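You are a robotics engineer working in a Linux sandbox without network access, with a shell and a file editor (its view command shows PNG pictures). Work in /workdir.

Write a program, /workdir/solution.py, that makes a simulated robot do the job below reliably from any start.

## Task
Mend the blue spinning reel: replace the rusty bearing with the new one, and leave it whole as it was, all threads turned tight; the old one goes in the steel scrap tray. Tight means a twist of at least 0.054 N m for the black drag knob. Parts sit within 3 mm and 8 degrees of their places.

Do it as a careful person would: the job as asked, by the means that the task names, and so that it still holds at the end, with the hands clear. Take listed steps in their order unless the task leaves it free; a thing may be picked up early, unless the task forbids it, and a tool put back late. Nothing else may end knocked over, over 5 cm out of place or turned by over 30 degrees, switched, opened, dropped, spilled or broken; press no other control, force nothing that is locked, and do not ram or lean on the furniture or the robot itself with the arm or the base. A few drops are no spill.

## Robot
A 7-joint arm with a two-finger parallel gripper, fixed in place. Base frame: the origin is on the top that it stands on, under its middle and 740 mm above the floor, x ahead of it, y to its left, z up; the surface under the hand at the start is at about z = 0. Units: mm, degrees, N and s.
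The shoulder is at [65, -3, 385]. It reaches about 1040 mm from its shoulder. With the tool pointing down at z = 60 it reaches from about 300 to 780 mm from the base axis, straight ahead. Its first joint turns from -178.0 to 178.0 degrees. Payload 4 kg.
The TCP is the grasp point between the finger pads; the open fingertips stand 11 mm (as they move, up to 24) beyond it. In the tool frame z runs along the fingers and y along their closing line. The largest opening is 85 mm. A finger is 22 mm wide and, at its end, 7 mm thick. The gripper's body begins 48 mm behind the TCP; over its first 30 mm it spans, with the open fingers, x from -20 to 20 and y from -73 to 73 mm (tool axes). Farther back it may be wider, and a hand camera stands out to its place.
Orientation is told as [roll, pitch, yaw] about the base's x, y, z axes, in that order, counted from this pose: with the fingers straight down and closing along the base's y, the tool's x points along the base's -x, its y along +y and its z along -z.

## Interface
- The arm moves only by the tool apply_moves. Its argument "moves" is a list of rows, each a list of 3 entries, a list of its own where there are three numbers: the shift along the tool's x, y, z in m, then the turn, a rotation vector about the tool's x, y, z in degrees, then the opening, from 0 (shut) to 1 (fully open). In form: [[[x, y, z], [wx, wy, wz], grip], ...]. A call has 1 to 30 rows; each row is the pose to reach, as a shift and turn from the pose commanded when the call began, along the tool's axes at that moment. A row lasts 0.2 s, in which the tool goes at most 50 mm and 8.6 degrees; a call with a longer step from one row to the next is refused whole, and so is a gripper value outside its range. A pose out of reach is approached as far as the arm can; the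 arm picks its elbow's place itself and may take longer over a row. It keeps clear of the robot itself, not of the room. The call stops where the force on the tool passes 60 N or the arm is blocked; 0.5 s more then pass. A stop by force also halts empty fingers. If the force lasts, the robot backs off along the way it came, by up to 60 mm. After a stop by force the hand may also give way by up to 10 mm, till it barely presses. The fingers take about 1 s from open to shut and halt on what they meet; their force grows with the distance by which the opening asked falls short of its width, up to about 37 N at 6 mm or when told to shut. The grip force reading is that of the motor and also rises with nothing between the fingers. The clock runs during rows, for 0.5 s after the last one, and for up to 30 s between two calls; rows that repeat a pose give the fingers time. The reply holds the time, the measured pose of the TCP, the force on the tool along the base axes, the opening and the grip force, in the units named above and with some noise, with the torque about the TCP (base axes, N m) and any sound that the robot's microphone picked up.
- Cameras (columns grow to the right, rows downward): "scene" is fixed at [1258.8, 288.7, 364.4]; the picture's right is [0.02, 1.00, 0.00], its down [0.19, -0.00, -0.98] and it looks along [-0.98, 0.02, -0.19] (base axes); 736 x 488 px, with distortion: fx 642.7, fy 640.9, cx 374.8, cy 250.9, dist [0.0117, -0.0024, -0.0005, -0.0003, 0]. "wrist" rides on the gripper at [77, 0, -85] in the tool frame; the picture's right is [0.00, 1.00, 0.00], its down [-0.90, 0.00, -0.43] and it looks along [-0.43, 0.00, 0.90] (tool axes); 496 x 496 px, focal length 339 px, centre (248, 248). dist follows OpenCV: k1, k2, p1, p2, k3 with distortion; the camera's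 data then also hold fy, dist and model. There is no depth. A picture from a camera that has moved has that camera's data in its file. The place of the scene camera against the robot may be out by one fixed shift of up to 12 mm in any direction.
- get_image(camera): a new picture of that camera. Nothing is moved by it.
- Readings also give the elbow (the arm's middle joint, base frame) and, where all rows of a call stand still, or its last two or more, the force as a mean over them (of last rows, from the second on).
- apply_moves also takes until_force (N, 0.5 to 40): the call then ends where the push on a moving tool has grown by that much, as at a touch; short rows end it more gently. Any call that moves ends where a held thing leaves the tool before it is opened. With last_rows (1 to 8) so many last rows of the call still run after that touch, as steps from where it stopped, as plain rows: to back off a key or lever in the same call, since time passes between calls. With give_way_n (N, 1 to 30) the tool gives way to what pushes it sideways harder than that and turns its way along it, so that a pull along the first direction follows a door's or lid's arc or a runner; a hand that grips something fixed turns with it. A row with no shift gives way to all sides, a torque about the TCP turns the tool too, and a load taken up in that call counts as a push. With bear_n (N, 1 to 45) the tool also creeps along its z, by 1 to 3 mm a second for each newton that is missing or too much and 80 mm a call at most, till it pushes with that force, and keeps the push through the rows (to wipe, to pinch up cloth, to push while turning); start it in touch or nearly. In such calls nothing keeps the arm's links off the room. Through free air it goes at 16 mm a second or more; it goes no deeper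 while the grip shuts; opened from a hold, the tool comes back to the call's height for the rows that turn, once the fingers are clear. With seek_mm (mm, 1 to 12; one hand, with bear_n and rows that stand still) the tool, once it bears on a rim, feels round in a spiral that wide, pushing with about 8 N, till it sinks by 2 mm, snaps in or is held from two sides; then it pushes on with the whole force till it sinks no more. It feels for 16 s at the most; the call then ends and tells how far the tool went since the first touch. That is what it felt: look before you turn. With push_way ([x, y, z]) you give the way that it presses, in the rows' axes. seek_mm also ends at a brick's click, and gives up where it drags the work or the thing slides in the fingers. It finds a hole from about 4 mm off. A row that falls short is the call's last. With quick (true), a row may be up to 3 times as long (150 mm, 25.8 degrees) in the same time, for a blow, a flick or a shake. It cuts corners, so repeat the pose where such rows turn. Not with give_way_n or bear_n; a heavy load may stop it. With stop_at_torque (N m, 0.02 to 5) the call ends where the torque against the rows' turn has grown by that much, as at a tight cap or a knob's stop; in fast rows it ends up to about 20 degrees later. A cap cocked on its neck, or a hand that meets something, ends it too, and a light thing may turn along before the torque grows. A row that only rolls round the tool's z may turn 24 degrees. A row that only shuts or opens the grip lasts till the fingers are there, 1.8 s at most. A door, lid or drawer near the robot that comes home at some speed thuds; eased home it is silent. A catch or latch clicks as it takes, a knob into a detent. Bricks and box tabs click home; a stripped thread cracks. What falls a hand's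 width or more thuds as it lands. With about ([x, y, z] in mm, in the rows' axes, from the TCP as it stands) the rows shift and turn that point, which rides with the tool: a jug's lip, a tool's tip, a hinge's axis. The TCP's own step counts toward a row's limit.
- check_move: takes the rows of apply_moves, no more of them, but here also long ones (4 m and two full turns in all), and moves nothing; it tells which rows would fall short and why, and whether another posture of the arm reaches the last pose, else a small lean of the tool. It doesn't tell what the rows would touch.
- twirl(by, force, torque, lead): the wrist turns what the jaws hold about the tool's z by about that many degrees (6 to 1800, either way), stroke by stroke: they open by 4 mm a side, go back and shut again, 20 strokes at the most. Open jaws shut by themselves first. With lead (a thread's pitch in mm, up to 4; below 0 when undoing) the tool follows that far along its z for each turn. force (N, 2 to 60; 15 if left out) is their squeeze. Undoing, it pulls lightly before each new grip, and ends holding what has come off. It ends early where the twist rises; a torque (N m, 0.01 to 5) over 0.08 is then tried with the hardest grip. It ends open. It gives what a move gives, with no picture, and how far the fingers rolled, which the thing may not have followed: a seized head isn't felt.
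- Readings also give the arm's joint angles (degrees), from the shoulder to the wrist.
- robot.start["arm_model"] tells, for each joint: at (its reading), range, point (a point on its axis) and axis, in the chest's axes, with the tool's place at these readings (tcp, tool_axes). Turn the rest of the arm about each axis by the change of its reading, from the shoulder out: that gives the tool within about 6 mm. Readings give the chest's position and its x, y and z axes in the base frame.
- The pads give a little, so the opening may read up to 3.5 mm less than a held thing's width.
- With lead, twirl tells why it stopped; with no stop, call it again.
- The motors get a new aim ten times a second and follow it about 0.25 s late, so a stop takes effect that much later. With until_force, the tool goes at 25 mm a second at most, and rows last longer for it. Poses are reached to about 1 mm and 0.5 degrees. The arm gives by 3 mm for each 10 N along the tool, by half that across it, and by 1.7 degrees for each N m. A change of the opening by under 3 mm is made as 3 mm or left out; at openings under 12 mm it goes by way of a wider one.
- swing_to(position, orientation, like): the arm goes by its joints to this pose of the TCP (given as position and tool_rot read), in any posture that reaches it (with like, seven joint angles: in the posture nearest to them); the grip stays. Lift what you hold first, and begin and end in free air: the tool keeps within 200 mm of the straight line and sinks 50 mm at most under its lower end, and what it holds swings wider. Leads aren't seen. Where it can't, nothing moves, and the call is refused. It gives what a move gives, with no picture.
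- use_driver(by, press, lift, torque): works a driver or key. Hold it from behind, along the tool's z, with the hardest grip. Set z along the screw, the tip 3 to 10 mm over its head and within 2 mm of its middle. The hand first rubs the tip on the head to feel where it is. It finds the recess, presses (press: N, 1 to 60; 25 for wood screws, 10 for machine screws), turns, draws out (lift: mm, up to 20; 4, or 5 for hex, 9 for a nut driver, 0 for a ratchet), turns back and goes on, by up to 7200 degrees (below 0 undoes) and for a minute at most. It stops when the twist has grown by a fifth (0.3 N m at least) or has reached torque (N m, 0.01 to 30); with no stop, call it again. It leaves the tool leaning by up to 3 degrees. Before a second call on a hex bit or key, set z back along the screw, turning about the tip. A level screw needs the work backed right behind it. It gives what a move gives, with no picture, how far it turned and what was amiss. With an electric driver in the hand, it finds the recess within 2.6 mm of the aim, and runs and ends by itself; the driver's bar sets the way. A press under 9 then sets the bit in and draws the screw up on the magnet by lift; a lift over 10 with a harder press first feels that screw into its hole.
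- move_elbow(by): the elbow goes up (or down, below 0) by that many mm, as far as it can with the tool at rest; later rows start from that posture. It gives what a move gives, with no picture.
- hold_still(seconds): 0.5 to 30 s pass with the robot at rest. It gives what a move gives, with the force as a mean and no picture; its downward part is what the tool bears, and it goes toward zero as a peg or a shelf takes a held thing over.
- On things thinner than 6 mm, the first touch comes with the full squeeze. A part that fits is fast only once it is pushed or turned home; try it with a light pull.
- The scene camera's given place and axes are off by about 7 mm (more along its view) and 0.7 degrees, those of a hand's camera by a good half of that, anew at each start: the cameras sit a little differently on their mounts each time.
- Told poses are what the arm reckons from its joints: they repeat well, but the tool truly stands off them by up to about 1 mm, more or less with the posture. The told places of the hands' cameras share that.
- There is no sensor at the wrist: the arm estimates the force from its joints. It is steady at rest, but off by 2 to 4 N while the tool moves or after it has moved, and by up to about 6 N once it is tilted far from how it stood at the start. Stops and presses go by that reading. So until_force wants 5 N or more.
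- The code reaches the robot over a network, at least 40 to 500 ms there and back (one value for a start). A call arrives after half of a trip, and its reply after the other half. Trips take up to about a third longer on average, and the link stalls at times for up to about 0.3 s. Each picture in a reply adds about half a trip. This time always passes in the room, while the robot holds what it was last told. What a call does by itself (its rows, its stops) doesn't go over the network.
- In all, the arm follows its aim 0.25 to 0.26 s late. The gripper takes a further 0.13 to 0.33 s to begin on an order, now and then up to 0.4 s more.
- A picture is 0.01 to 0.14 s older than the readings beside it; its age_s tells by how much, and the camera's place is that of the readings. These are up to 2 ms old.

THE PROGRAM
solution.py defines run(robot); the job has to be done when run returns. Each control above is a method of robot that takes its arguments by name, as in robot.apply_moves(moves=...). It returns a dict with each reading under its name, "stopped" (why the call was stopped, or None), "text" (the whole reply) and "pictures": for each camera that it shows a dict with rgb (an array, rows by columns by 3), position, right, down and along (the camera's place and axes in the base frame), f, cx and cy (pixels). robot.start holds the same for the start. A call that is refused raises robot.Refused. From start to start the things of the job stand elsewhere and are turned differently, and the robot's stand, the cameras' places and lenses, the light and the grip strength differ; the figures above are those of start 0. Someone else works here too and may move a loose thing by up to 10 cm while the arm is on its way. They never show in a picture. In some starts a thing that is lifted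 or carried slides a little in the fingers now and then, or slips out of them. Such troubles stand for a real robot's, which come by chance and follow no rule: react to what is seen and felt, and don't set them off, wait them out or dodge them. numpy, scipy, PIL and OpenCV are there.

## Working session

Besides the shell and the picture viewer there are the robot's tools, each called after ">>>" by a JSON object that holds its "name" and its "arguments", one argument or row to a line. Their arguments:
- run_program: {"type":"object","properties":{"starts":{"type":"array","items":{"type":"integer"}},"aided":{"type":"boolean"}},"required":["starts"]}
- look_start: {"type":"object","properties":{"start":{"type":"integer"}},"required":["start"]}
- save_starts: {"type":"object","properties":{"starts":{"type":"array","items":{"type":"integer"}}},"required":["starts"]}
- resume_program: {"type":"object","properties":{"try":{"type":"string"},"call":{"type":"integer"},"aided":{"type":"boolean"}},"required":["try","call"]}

Start 0 reads:
time: 0.0
position: [261.0, 383.1, 357.9]
tool_rot: [0.1, -0.1, -0.1]
contact_force: [0.0, 0.0, 0.0]
torque: [0.0, 0.0, 0.0]
width: 85.1
grip_force: 0.1
joint angles: [58.6, 19.5, -4.9, 91.9, 1.7, 68.5, 116.1]
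elbow: [137.1, 117.1, 782.0]
chest position: [0.1, 0.0, 384.7]
chest axes: [[1.0, 0.0, 0.0], [0.0, 1.0, 0.0], [0.0, 0.0, 1.0]]
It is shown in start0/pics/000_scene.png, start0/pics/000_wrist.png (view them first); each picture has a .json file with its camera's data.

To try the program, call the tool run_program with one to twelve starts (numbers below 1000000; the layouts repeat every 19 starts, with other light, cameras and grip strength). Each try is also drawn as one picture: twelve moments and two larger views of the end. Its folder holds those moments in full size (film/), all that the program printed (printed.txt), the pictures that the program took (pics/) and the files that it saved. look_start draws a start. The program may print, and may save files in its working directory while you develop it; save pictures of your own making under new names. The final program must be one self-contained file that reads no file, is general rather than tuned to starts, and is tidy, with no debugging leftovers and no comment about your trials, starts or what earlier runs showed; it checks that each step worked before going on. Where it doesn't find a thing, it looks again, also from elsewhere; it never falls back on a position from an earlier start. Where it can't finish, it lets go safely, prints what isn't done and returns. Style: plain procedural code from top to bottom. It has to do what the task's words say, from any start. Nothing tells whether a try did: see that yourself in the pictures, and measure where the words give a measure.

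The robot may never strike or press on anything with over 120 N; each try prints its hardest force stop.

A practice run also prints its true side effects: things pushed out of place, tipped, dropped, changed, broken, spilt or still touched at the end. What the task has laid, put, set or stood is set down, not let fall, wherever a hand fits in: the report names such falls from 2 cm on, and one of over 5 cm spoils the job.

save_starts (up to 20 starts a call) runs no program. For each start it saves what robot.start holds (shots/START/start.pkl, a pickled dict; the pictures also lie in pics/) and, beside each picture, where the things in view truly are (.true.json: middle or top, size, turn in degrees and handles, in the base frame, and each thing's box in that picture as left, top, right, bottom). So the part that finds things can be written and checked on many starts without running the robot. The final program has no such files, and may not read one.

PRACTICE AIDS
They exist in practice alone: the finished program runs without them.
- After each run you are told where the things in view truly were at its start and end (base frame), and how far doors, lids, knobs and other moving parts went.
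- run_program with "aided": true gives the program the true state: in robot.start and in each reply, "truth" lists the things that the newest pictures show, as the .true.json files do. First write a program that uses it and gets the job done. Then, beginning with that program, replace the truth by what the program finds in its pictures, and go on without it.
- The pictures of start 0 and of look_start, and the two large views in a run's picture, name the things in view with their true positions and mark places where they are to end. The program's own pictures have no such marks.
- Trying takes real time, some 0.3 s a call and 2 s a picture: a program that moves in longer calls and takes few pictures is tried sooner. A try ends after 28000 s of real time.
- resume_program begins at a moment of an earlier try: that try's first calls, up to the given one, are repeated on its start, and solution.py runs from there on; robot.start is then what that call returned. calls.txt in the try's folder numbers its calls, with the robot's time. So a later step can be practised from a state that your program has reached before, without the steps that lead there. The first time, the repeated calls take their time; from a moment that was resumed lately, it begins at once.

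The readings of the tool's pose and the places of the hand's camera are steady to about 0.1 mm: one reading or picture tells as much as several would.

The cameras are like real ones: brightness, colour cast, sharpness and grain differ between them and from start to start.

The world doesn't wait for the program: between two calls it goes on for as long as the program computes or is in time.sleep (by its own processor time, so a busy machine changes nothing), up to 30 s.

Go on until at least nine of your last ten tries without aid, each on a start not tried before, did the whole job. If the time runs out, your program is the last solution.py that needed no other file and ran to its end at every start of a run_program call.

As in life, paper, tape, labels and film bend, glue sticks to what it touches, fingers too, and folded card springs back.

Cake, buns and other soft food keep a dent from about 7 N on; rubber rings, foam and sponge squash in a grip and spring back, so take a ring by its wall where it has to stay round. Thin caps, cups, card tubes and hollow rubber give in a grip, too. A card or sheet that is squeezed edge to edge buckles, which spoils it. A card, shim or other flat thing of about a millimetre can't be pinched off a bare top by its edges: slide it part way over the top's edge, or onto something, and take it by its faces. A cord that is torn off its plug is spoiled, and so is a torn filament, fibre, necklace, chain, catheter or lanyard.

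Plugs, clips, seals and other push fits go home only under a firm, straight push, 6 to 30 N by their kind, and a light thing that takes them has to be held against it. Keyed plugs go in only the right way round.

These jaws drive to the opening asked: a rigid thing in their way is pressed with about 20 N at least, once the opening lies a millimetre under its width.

```bash
cd /workdir; ls -laR . | head -50; cat start0/pics/*.json; nproc; free -g; python3 -V
```

```text
.:
total 16
drwxr-xr-x  4 agent agent 4096 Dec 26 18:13 .
drwxr-xr-x 22 root  root  4096 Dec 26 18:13 ..
drwxr-xr-x  2 agent agent 4096 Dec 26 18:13 pics
drwxr-xr-x  3 agent agent 4096 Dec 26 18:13 start0

./pics:
total 8
drwxr-xr-x 2 agent agent 4096 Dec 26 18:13 .
drwxr-xr-x 4 agent agent 4096 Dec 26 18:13 ..

./start0:
total 12
drwxr-xr-x 3 agent agent 4096 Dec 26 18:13 .
drwxr-xr-x 4 agent agent 4096 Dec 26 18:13 ..
drwxr-xr-x 2 agent agent 4096 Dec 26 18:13 pics

./start0/pics:
total 904
drwxr-xr-x 2 agent agent   4096 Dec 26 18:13 .
drwxr-xr-x 3 agent agent   4096 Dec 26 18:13 ..
-rw-r--r-- 1 agent agent    274 Jan  1  1970 000_scene.json
-rw-r--r-- 1 agent agent 495620 Jan  1  1970 000_scene.png
-rw-r--r-- 1 agent agent    193 Jan  1  1970 000_wrist.json
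-rw-r--r-- 1 agent agent 409297 Jan  1  1970 000_wrist.png
{"position": [1258.8, 288.7, 364.4], "right": [0.0156, 0.9999, 0.0], "down": [0.1917, -0.003, -0.9815], "along": [-0.9813, 0.0154, -0.1917], "f": 642.7, "cx": 374.8, "cy": 250.9, "fy": 640.9, "dist": [0.0117, -0.0024, -0.0005, -0.0003, 0], "model": "radial", "age_s": 0.095}{"position": [183.2, 383.5, 442.1], "right": [-0.0002, 1.0, 0.0027], "down": [0.9015, -0.0011, 0.4326], "along": [0.4326, 0.0025, -0.9015], "f": 338.8, "cx": 248.0, "cy": 248.0, "age_s": 0.027}2
               total        used        free      shared  buff/cache   available
Mem:               3           0           3           0           0           3
Swap:              0           0           0
Python 3.13.15
```

View /workdir/start0/pics/000_scene.png

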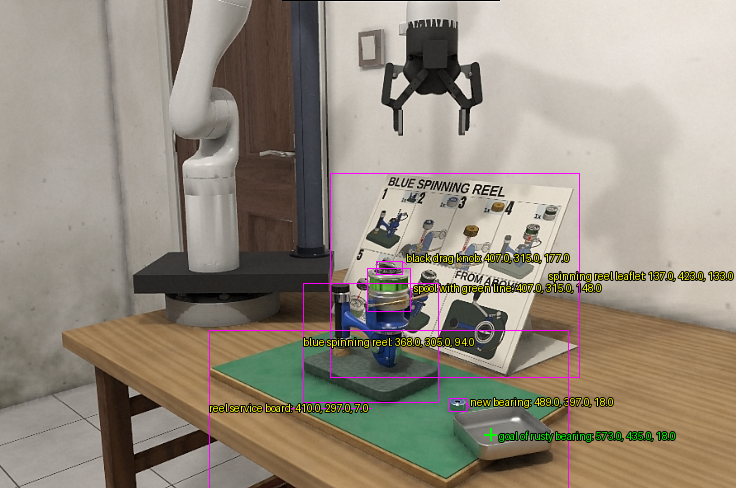

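View /workdir/start0/pics/000_wrist.png

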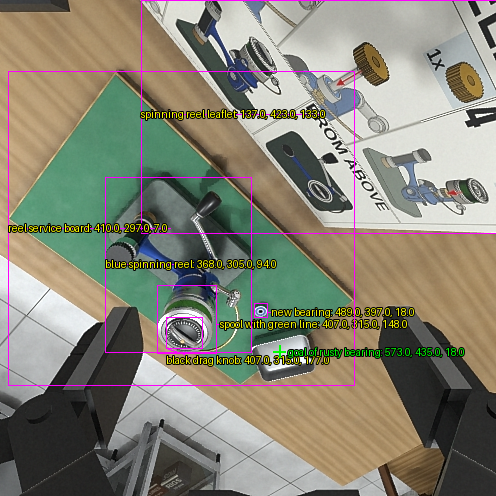

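>>> {"name": "save_starts", "arguments": {
  "starts": [0,1,2,3,4,5,6,7,8,9,10,11,12,13,14,15,16,17,18]
}}

```text
shots/0: start.pkl, pics/000_scene.true.json, pics/000_wrist.true.json
shots/1: start.pkl, pics/000_scene.true.json, pics/000_wrist.true.json
shots/2: start.pkl, pics/000_scene.true.json, pics/000_wrist.true.json
shots/3: start.pkl, pics/000_scene.true.json, pics/000_wrist.true.json
shots/4: start.pkl, pics/000_scene.true.json, pics/000_wrist.true.json
shots/5: start.pkl, pics/000_scene.true.json, pics/000_wrist.true.json
shots/6: start.pkl, pics/000_scene.true.json, pics/000_wrist.true.json
shots/7: start.pkl, pics/000_scene.true.json, pics/000_wrist.true.json
shots/8: start.pkl, pics/000_scene.true.json, pics/000_wrist.true.json
shots/9: start.pkl, pics/000_scene.true.json, pics/000_wrist.true.json
shots/10: start.pkl, pics/000_scene.true.json, pics/000_wrist.true.json
shots/11: start.pkl, pics/000_scene.true.json, pics/000_wrist.true.json
shots/12: start.pkl, pics/000_scene.true.json, pics/000_wrist.true.json
shots/13: start.pkl, pics/000_scene.true.json, pics/000_wrist.true.json
shots/14: start.pkl, pics/000_scene.true.json, pics/000_wrist.true.json
shots/15: start.pkl, pics/000_scene.true.json, pics/000_wrist.true.json
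shots/16: start.pkl, pics/000_scene.true.json, pics/000_wrist.true.json
shots/17: start.pkl, pics/000_scene.true.json, pics/000_wrist.true.json
shots/18: start.pkl, pics/000_scene.true.json, pics/000_wrist.true.json
```

```bash
cd /workdir; ls -R shots | head -30; cat shots/0/pics/*.true.json; python3 -c "
import pickle
d=pickle.load(open('shots/0/start.pkl','rb'))
for k,v in d.items():
    if k!='pictures': print(k,v)
for k,v in d['pictures'].items():
    print(k,{a:b for a,b in v.items() if a!='rgb'})
"; pip list 2>/dev/null
```

```text
shots:
0
1
10
11
12
13
14
15
16
17
18
2
3
4
5
6
7
8
9

shots/0:
pics
start.pkl

shots/0/pics:
000_scene.json
000_scene.png
000_scene.true.json
000_wrist.json
{"time_s": 0.0, "things": [{"name": "new bearing", "centre": [489.0, 397.0, 18.0], "size": [20.0, 20.0, 9.0], "yaw": 172.0, "tilt": 0, "foot_top_z": [14.0, 23.0], "box": [449, 398, 466, 411]}, {"name": "spool with green line", "centre": [407.0, 315.0, 148.0], "size": [57.0, 55.0, 47.0], "yaw": 45.0, "tilt": 0, "foot_top_z": [125.0, 172.0], "box": [367, 268, 410, 311]}, {"name": "black drag knob", "centre": [407.0, 315.0, 177.0], "size": [35.0, 35.0, 16.0], "yaw": 45.0, "tilt": 0, "foot_top_z": [169.0, 185.0], "box": [376, 261, 402, 274]}, {"name": "scrap", "top": [573.0, 435.0, 18.0], "size": [84.0, 74.0], "yaw": -73.0}, {"name": "spinning reel leaflet", "centre": [137.0, 423.0, 133.0], "size": [420.0, 193.0, 265.0], "yaw": 40.0, "tilt": 0, "foot_top_z": [0.0, 265.0], "box": [330, 173, 579, 377]}, {"name": "blue spinning reel", "centre": [368.0, 305.0, 94.0], "size": [179.0, 156.0, 160.0], "yaw": 45.0, "tilt": 0, "foot_top_z": [14.0, 174.0], "box": [303, 283, 438, 402]}, {"name": "reel service board", "centre": [410.0, 297.0, 7.0], "size": [440.0, 250.0, 14.0], "yaw": 45.0, "tilt":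 0, "foot_top_z": [0.0, 14.0], "box": [209, 330, 568, 492]}]}{"time_s": 0.0, "things": [{"name": "new bearing", "centre": [489.0, 397.0, 18.0], "size": [20.0, 20.0, 9.0], "yaw": 172.0, "tilt": 0, "foot_top_z": [14.0, 23.0], "box": [254, 303, 267, 317]}, {"name": "spool with green line", "centre": [407.0, 315.0, 148.0], "size": [57.0, 55.0, 47.0], "yaw": 45.0, "tilt": 0, "foot_top_z": [125.0, 172.0], "box": [157, 285, 216, 353]}, {"name": "black drag knob", "centre": [407.0, 315.0, 177.0], "size": [35.0, 35.0, 16.0], "yaw": 45.0, "tilt": 0, "foot_top_z": [169.0, 185.0], "box": [166, 317, 202, 348]}, {"name": "scrap", "top": [573.0, 435.0, 18.0], "size": [84.0, 74.0], "yaw": -73.0}, {"name": "spinning reel leaflet", "centre": [137.0, 423.0, 133.0], "size": [420.0, 193.0, 265.0], "yaw": 40.0, "tilt": 0, "foot_top_z": [0.0, 265.0], "box": [141, 0, 496, 233]}, {"name": "blue spinning reel", "centre": [368.0, 305.0, 94.0], "size": [179.0, 156.0, 160.0], "yaw": 45.0, "tilt": 0, "foot_top_z": [14.0, 174.0], "box": [105, 177, 251, 352]}, {"name": "reel service board", "centre": [410.0, 297.0, 7.0], "size": [440.0, 250.0, 14.0], "yaw": 45.0, "tilt": 0, "foot_top_z": [0.0, 14.0], "box": [8, 71, 354, 385]}]}stopped None
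text time: 0.0
position: [261.0, 383.1, 357.9]
tool_rot: [0.1, -0.1, -0.1]
contact_force: [0.0, 0.0, 0.0]
torque: [0.0, 0.0, 0.0]
width: 85.1
grip_force: 0.1
joint angles: [58.6, 19.5, -4.9, 91.9, 1.7, 68.5, 116.1]
elbow: [137.1, 117.1, 782.0]
chest position: [0.1, 0.0, 384.7]
chest axes: [[1.0, 0.0, 0.0], [0.0, 1.0, 0.0], [0.0, 0.0, 1.0]]
time 0.0
position [261.0, 383.1, 357.9]
tool_rot [0.1, -0.1, -0.1]
contact_force [0.0, 0.0, 0.0]
torque [0.0, 0.0, 0.0]
width 85.1
grip_force 0.1
joint angles [58.6, 19.5, -4.9, 91.9, 1.7, 68.5, 116.1]
elbow [137.1, 117.1, 782.0]
chest position [0.1, 0.0, 384.7]
chest axes [[1.0, 0.0, 0.0], [0.0, 1.0, 0.0], [0.0, 0.0, 1.0]]
arm_model {'at': [58.62, 19.48, -4.87, 91.91, 1.75, 68.52, 116.09], 'range': [[-175.0, 175.0], [-126.0, 126.0], [-175.0, 175.0], [2.0, 145.0], [-175.0, 175.0], [-117.0, 117.0], [-175.0, 175.0]], 'point': [[60.0, 0.0, -128.3], [64.6, -2.8, 0.0], [106.6, 53.8, 198.4], [137.4, 116.5, 396.9], [217.3, 293.7, 321.3], [260.6, 382.4, 282.8], [260.7, 382.8, 115.3]], 'axis': [[0.0, 0.0, 1.0], [-0.8537, 0.5207, 0.0], [-0.1736, -0.2847, -0.9428], [-0.8923, 0.4505, 0.0283], [-0.4106, -0.8362, 0.3636], [-0.8976, 0.4407, 0.0], [-0.0013, -0.0025, 1.0]], 'slides': [False, False, False, False, False, False, False], 'tcp': [260.9, 383.2, -26.7], 'tool_axes': [[-1.0, 0.001, -0.0013], [0.001, 1.0, 0.0025], [0.0013, 0.0025, -1.0]]}
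scene {'position': array([1258.8,  288.7,  364.4]), 'right': array([0.0156, 0.9999, 0.    ]), 'down': array([ 0.1917, -0.003 , -0.9815]), 'along': array([-0.9813,  0.0154, -0.1917]), 'f': 642.7, 'cx': 374.8, 'cy': 250.9, 'fy': 640.9, 'dist': array([ 0.0117, -0.0024, -0.0005, -0.0003,  0.    ]), 'model': 'radial', 'age_s': 0.095}
wrist {'position': array([183.2, 383.5, 442.1]), 'right': array([-2.0e-04,  1.0e+00,  2.7e-03]), 'down': array([ 0.9015, -0.0011,  0.4326]), 'along': array([ 0.4326,  0.0025, -0.9015]), 'f': 338.8, 'cx': 248.0, 'cy': 248.0, 'age_s': 0.027}
```

```bash
cd /workdir; python3 -c "
import json,pickle,numpy as np
from PIL import Image
for s in range(19):
    d=pickle.load(open(f'shots/{s}/start.pkl','rb'))
    t={}
    for c in ['scene','wrist']:
        for x in json.load(open(f'shots/{s}/pics/000_{c}.true.json'))['things']: t[x['name']]=x
    print(s,d['position'],d['tool_rot'],d['joint angles'],d['pictures']['scene']['position'],d['chest position'])
    for n,x in t.items(): print('    ',n,x.get('centre',x.get('top')),x['size'],x['yaw'],x.get('foot_top_z'))
W=Image.new('RGB',(496*4,496*5))
S=Image.new('RGB',(736*3,488*7))
for s in range(19):
    d=pickle.load(open(f'shots/{s}/start.pkl','rb'))
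    W.paste(Image.fromarray(d['pictures']['wrist']['rgb']),(496*(s%4),496*(s//4)))
    S.paste(Image.fromarray(d['pictures']['scene']['rgb']),(736*(s%3),488*(s//3)))
W.save('W.png');S.crop((0,0,736*3,488*4)).save('S1.png');S.crop((0,488*4,736*3,488*7)).save('S2.png')
"; python3 -c "import cv2,scipy,numpy;print(cv2.__version__,scipy.__version__,numpy.__version__)"
```

```text
0 [261.0, 383.1, 357.9] [0.1, -0.1, -0.1] [58.6, 19.5, -4.9, 91.9, 1.7, 68.5, 116.1] [1258.8  288.7  364.4] [0.1, 0.0, 384.7]
     new bearing [489.0, 397.0, 18.0] [20.0, 20.0, 9.0] 172.0 [14.0, 23.0]
     spool with green line [407.0, 315.0, 148.0] [57.0, 55.0, 47.0] 45.0 [125.0, 172.0]
     black drag knob [407.0, 315.0, 177.0] [35.0, 35.0, 16.0] 45.0 [169.0, 185.0]
     scrap [573.0, 435.0, 18.0] [84.0, 74.0] -73.0 None
     spinning reel leaflet [137.0, 423.0, 133.0] [420.0, 193.0, 265.0] 40.0 [0.0, 265.0]
     blue spinning reel [368.0, 305.0, 94.0] [179.0, 156.0, 160.0] 45.0 [14.0, 174.0]
     reel service board [410.0, 297.0, 7.0] [440.0, 250.0, 14.0] 45.0 [0.0, 14.0]
1 [80.1, 453.3, 411.7] [0.2, -0.2, 0.0] [86.9, 20.1, -0.8, 80.7, 0.4, 79.0, 92.3] [1347.2  881.2  694.4] [-0.1, -0.0, 384.8]
     new bearing [407.0, 503.0, 18.0] [20.0, 20.0, 9.0] -129.0 [14.0, 23.0]
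     spool with green line [490.0, 365.0, 148.0] [57.0, 55.0, 47.0] 180.0 [125.0, 172.0]
     black drag knob [490.0, 365.0, 177.0] [35.0, 35.0, 16.0] 180.0 [169.0, 185.0]
     scrap [283.0, 433.0, 18.0] [84.0, 74.0] -73.0 None
     steel scrap tray [283.0, 433.0, 24.0] [90.0, 80.0, 20.0] -73.0 [14.0, 34.0]
2 [477.0, -19.5, 354.9] [0.0, 0.0, 0.0] [48.0, 39.6, 87.7, 96.8, -39.9, 83.3, -135.4] [ 471.6 -748.   354.5] [0.1, -0.1, 384.8]
     new bearing [658.0, 9.0, 18.0] [20.0, 20.0, 9.0] -121.0 [14.0, 23.0]
     spool with green line [619.0, 103.0, 148.0] [57.0, 55.0, 47.0] 45.0 [125.0, 172.0]
     black drag knob [619.0, 103.0, 177.0] [35.0, 35.0, 16.0] 45.0 [169.0, 185.0]
     scrap [713.0, 190.0, 18.0] [84.0, 74.0] 55.0 None
     blue spinning reel [580.0, 93.0, 94.0] [179.0, 156.0, 160.0] 45.0 [14.0, 174.0]
     spinning reel leaflet [361.0, 213.0, 133.0] [420.0, 193.0, 265.0] 50.0 [0.0, 265.0]
     reel service board [622.0, 85.0, 7.0] [440.0, 250.0, 14.0] 45.0 [0.0, 14.0]
3 [537.9, 188.3, 384.6] [0.0, 0.0, 0.0] [-1.0, 35.0, -42.0, 70.5, 22.8, 82.6, 141.4] [ 527.  -663.8  389.3] [-0.3, -0.1, 384.8]
     new bearing [808.0, 165.0, 18.0] [20.0, 20.0, 9.0] 43.0 [14.0, 23.0]
     spool with green line [619.0, 103.0, 148.0] [57.0, 55.0, 47.0] 45.0 [125.0, 172.0]
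     black drag knob [619.0, 103.0, 177.0] [35.0, 35.0, 16.0] 45.0 [169.0, 185.0]
     scrap [768.0, 41.0, 16.0] [84.0, 74.0] -141.0 None
     spinning reel leaflet [502.0, 345.0, 133.0] [420.0, 193.0, 265.0] 47.0 [0.0, 265.0]
     blue spinning reel [580.0, 93.0, 94.0] [179.0, 156.0, 160.0] 45.0 [14.0, 174.0]
     reel service board [622.0, 85.0, 7.0] [440.0, 250.0, 14.0] 45.0 [0.0, 14.0]
4 [453.6, 61.3, 383.2] [0.0, -0.1, 0.0] [-33.7, 24.2, -60.9, 93.5, 21.8, 75.1, 149.2] [ 794.7 -641.4  564.2] [0.0, -0.2, 385.0]
     new bearing [687.0, 63.0, 18.0] [20.0, 20.0, 9.0] -144.0 [14.0, 23.0]
     spool with green line [548.0, 103.0, 148.0] [57.0, 55.0, 47.0] 45.0 [125.0, 172.0]
     black drag knob [548.0, 103.0, 177.0] [35.0, 35.0, 16.0] 45.0 [169.0, 185.0]
     scrap [672.0, 229.0, 18.0] [84.0, 74.0] -136.0 None
     blue spinning reel [510.0, 93.0, 94.0] [179.0, 156.0, 160.0] 45.0 [14.0, 174.0]
     reel service board [552.0, 85.0, 7.0] [440.0, 250.0, 14.0] 45.0 [0.0, 14.0]
     spinning reel leaflet [421.0, 348.0, 133.0] [420.0, 193.0, 265.0] 55.0 [0.0, 265.0]
5 [326.1, -427.4, 346.5] [0.0, 0.0, 0.0] [-48.3, 29.3, 16.2, 79.4, -8.2, 72.5, -114.9] [-479.  -682.4  698.3] [-0.2, -0.1, 384.7]
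     new bearing [706.0, -288.0, 18.0] [20.0, 20.0, 9.0] -119.0 [14.0, 23.0]
     spool with green line [510.0, -165.0, 148.0] [57.0, 55.0, 47.0] 0.0 [125.0, 172.0]
     black drag knob [510.0, -165.0, 177.0] [35.0, 35.0, 16.0] 0.0 [169.0, 185.0]
     scrap [660.0, -145.0, 18.0] [84.0, 74.0] 0.0 None
     blue spinning reel [476.0, -145.0, 94.0] [179.0, 156.0, 160.0] 0.0 [14.0, 174.0]
6 [435.1, -148.9, 444.7] [0.1, 0.0, 0.0] [13.6, 15.0, 47.3, 86.1, -11.1, 83.7, -146.0] [ 535.9 -645.   540.6] [0.2, -0.2, 384.8]
     new bearing [619.0, 327.0, 18.0] [20.0, 20.0, 9.0] 10.0 [14.0, 23.0]
     spool with green line [477.0, 244.0, 148.0] [57.0, 55.0, 47.0] 45.0 [125.0, 172.0]
     black drag knob [477.0, 244.0, 177.0] [35.0, 35.0, 16.0] 45.0 [169.0, 185.0]
     scrap [711.0, 288.0, 18.0] [84.0, 74.0] -79.0 None
7 [517.4, 165.2, 355.8] [0.0, 0.0, 0.1] [-7.9, 34.2, -47.7, 80.3, 25.3, 76.6, 139.4] [1479.1  -28.3  434.3] [0.0, 0.1, 384.7]
     new bearing [759.0, 75.0, 18.0] [20.0, 20.0, 9.0] 105.0 [14.0, 23.0]
     spool with green line [619.0, 103.0, 148.0] [57.0, 55.0, 47.0] 45.0 [125.0, 172.0]
     black drag knob [619.0, 103.0, 177.0] [35.0, 35.0, 16.0] 45.0 [169.0, 185.0]
     scrap [711.0, 206.0, 18.0] [84.0, 74.0] -178.0 None
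     spinning reel leaflet [431.0, 310.0, 133.0] [420.0, 193.0, 265.0] 37.0 [0.0, 265.0]
     blue spinning reel [580.0, 93.0, 94.0] [179.0, 156.0, 160.0] 45.0 [14.0, 174.0]
     reel service board [622.0, 85.0, 7.0] [440.0, 250.0, 14.0] 45.0 [0.0, 14.0]
     steel scrap tray [711.0, 206.0, 24.0] [90.0, 80.0, 20.0] -178.0 [14.0, 34.0]
8 [518.8, 162.5, 414.6] [0.0, 0.0, 0.0] [-4.6, 30.2, -42.1, 72.3, 19.8, 84.7, 144.7] [-194.4  812.4  504.1] [0.2, 0.2, 384.8]
     new bearing [287.0, 424.0, 18.0] [20.0, 20.0, 9.0] -35.0 [14.0, 23.0]
     spool with green line [490.0, 365.0, 148.0] [57.0, 55.0, 47.0] 180.0 [125.0, 172.0]
     black drag knob [490.0, 365.0, 177.0] [35.0, 35.0, 16.0] -180.0 [169.0, 185.0]
     scrap [340.0, 345.0, 18.0] [84.0, 74.0] -180.0 None
     spinning reel leaflet [409.0, 125.0, 133.0] [420.0, 193.0, 265.0] -175.0 [0.0, 265.0]
     blue spinning reel [524.0, 345.0, 94.0] [179.0, 156.0, 160.0] -180.0 [14.0, 174.0]
9 [541.5, -47.6, 379.5] [0.0, -0.1, 0.0] [20.4, 28.5, 42.8, 80.1, -19.3, 78.7, -157.4] [1476.2   41.1  367.6] [0.2, 0.1, 384.9]
     new bearing [650.0, 80.0, 18.0] [20.0, 20.0, 9.0] -85.0 [14.0, 23.0]
     spool with green line [583.0, 138.0, 148.0] [57.0, 55.0, 47.0] 45.0 [125.0, 172.0]
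     black drag knob [583.0, 138.0, 177.0] [35.0, 35.0, 16.0] 45.0 [169.0, 185.0]
     scrap [801.0, 219.0, 18.0] [84.0, 74.0] 146.0 None
     blue spinning reel [545.0, 128.0, 94.0] [179.0, 156.0, 160.0] 45.0 [14.0, 174.0]
     reel service board [587.0, 120.0, 7.0] [440.0, 250.0, 14.0] 45.0 [0.0, 14.0]
10 [279.1, 338.7, 371.7] [0.0, 0.0, 0.0] [54.8, 15.1, -2.8, 95.4, 0.8, 69.5, 122.3] [1119.4  820.9  392.1] [0.1, -0.1, 384.8]
     new bearing [303.0, 473.0, 18.0] [20.0, 20.0, 9.0] -126.0 [14.0, 23.0]
     spool with green line [490.0, 365.0, 148.0] [57.0, 55.0, 47.0] 180.0 [125.0, 172.0]
     black drag knob [490.0, 365.0, 177.0] [35.0, 35.0, 16.0] 180.0 [169.0, 185.0]
     scrap [355.0, 342.0, 18.0] [84.0, 74.0] 163.0 None
     steel scrap tray [355.0, 342.0, 24.0] [90.0, 80.0, 20.0] 163.0 [14.0, 34.0]
     blue spinning reel [524.0, 345.0, 94.0] [179.0, 156.0, 160.0] 180.0 [14.0, 174.0]
     spinning reel leaflet [488.0, 109.0, 133.0] [420.0, 193.0, 265.0] -173.0 [0.0, 265.0]
     reel service board [500.0, 380.0, 7.0] [440.0, 250.0, 14.0] 180.0 [0.0, 14.0]
11 [457.1, 134.6, 357.7] [0.0, 0.0, 0.0] [-14.9, 24.8, -48.4, 93.2, 19.4, 70.8, 142.5] [ 310.7 -603.6  460.2] [-0.1, 0.1, 384.9]
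     new bearing [772.0, 112.0, 18.0] [20.0, 20.0, 9.0] 79.0 [14.0, 23.0]
     spool with green line [619.0, 103.0, 148.0] [57.0, 55.0, 47.0] 45.0 [125.0, 172.0]
     black drag knob [619.0, 103.0, 177.0] [35.0, 35.0, 16.0] 45.0 [169.0, 185.0]
     scrap [701.0, 203.0, 18.0] [84.0, 74.0] -9.0 None
     spinning reel leaflet [441.0, 296.0, 133.0] [420.0, 193.0, 265.0] 42.0 [0.0, 265.0]
     blue spinning reel [580.0, 93.0, 94.0] [179.0, 156.0, 160.0] 45.0 [14.0, 174.0]
     reel service board [622.0, 85.0, 7.0] [440.0, 250.0, 14.0] 45.0 [0.0, 14.0]
     steel scrap tray [701.0, 203.0, 24.0] [90.0, 80.0, 20.0] -9.0 [14.0, 34.0]
12 [474.5, 1.1, 421.2] [0.0, 0.0, -0.1] [129.3, -44.5, 82.1, 88.3, 44.4, 96.7, 136.2] [ 695.4 -704.7  375.5] [-0.1, -0.0, 384.8]
     new bearing [613.0, 285.0, 18.0] [20.0, 20.0, 9.0] 117.0 [14.0, 23.0]
     spool with green line [548.0, 173.0, 148.0] [57.0, 55.0, 47.0] 45.0 [125.0, 172.0]
     black drag knob [548.0, 173.0, 177.0] [35.0, 35.0, 16.0] 45.0 [169.0, 185.0]
     scrap [758.0, 167.0, 15.0] [84.0, 74.0] 60.0 None
     blue spinning reel [510.0, 164.0, 94.0] [179.0, 156.0, 160.0] 45.0 [14.0, 174.0]
     reel service board [552.0, 156.0, 7.0] [440.0, 250.0, 14.0] 45.0 [0.0, 14.0]
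13 [169.1, 427.9, 372.7] [0.1, -0.1, 0.0] [73.9, 19.9, -2.4, 88.4, 0.9, 71.6, 103.6] [1525.6  896.4  508.6] [0.1, 0.0, 385.0]
     new bearing [370.0, 514.0, 11.0] [20.0, 20.0, 9.0] 155.0 [-3.0, 24.0]
     spool with green line [490.0, 365.0, 148.0] [57.0, 55.0, 47.0] 180.0 [125.0, 172.0]
     black drag knob [490.0, 365.0, 177.0] [35.0, 35.0, 16.0] 180.0 [169.0, 185.0]
     scrap [361.0, 384.0, 18.0] [84.0, 74.0] 5.0 None
     steel scrap tray [361.0, 384.0, 24.0] [90.0, 80.0, 20.0] 5.0 [14.0, 34.0]
14 [515.0, 161.1, 366.0] [0.0, 0.0, 0.0] [-7.3, 32.3, -45.2, 79.9, 22.9, 77.1, 141.5] [ 626.5 -753.1  459.1] [-0.1, -0.0, 384.9]
     new bearing [705.0, 108.0, 18.0] [20.0, 20.0, 9.0] 114.0 [14.0, 23.0]
     spool with green line [548.0, 32.0, 148.0] [57.0, 55.0, 47.0] 45.0 [125.0, 172.0]
     black drag knob [548.0, 32.0, 177.0] [35.0, 35.0, 16.0] 45.0 [169.0, 185.0]
     scrap [640.0, 152.0, 18.0] [84.0, 74.0] 45.0 None
     spinning reel leaflet [378.0, 195.0, 133.0] [420.0, 193.0, 265.0] 45.0 [0.0, 265.0]
     blue spinning reel [510.0, 22.0, 94.0] [179.0, 156.0, 160.0] 45.0 [14.0, 174.0]
     steel scrap tray [640.0, 152.0, 24.0] [90.0, 80.0, 20.0] 45.0 [14.0, 34.0]
     reel service board [552.0, 14.0, 7.0] [440.0, 250.0, 14.0] 45.0 [0.0, 14.0]
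15 [328.5, 293.4, 406.2] [0.0, 0.0, -0.1] [42.7, 13.1, -5.9, 91.6, 1.3, 75.4, 131.2] [ 369.4 -932.2  516.2] [0.1, 0.1, 384.6]
     new bearing [686.0, 115.0, 18.0] [20.0, 20.0, 9.0] 18.0 [14.0, 23.0]
     spool with green line [583.0, 138.0, 148.0] [57.0, 55.0, 47.0] 45.0 [125.0, 172.0]
     black drag knob [583.0, 138.0, 177.0] [35.0, 35.0, 16.0] 45.0 [169.0, 185.0]
     scrap [698.0, 240.0, 18.0] [84.0, 74.0] 64.0 None
     spinning reel leaflet [434.0, 357.0, 133.0] [420.0, 193.0, 265.0] 46.0 [0.0, 265.0]
16 [521.9, 152.1, 412.1] [0.0, -0.1, 0.0] [-11.1, 33.6, -53.9, 72.5, 26.7, 86.4, 140.5] [1123.1  803.6  526.4] [0.1, 0.1, 384.9]
     new bearing [384.0, 361.0, 18.0] [20.0, 20.0, 9.0] -19.0 [14.0, 23.0]
     spool with green line [490.0, 365.0, 148.0] [57.0, 55.0, 47.0] 180.0 [125.0, 172.0]
     black drag knob [490.0, 365.0, 177.0] [35.0, 35.0, 16.0] 180.0 [169.0, 185.0]
     scrap [283.0, 478.0, 18.0] [84.0, 74.0] -27.0 None
     spinning reel leaflet [517.0, 89.0, 133.0] [420.0, 193.0, 265.0] 178.0 [0.0, 265.0]
     blue spinning reel [524.0, 345.0, 94.0] [179.0, 156.0, 160.0] 180.0 [14.0, 174.0]
17 [481.7, 254.2, 427.4] [0.0, 0.0, 0.0] [18.2, 26.9, -21.7, 69.4, 9.7, 85.4, 141.4] [1387.4  204.4  380.8] [0.0, 0.1, 384.7]
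     new bearing [695.0, 230.0, 4.0] [20.0, 20.0, 9.0] 16.0 [0.0, 9.0]
     spool with green line [477.0, 244.0, 148.0] [57.0, 55.0, 47.0] 45.0 [125.0, 172.0]
     black drag knob [477.0, 244.0, 177.0] [35.0, 35.0, 16.0] 45.0 [169.0, 185.0]
     scrap [569.0, 364.0, 18.0] [84.0, 74.0] 45.0 None
     blue spinning reel [439.0, 234.0, 94.0] [179.0, 156.0, 160.0] 45.0 [14.0, 174.0]
     reel service board [481.0, 226.0, 7.0] [440.0, 250.0, 14.0] 45.0 [0.0, 14.0]
     steel scrap tray [569.0, 364.0, 24.0] [90.0, 80.0, 20.0] 45.0 [14.0, 34.0]
     spinning reel leaflet [311.0, 466.0, 133.0] [420.0, 193.0, 265.0] 42.0 [0.0, 265.0]
18 [197.3, 472.1, 346.6] [0.0, 0.0, 0.0] [70.3, 27.8, -5.3, 81.2, 2.6, 71.2, 104.2] [ -82.  1146.4  381.8] [-0.1, 0.1, 384.7]
     new bearing [364.0, 534.0, 4.0] [20.0, 20.0, 9.0] -161.0 [0.0, 9.0]
     spool with green line [490.0, 365.0, 148.0] [57.0, 55.0, 47.0] 180.0 [125.0, 172.0]
     black drag knob [490.0, 365.0, 177.0] [35.0, 35.0, 16.0] 180.0 [169.0, 185.0]
     scrap [448.0, 506.0, 18.0] [84.0, 74.0] -168.0 None
     steel scrap tray [448.0, 508.0, 24.0] [90.0, 80.0, 20.0] -168.0 [0.0, 47.0]
4.12.0 1.16.1 2.3.5
```

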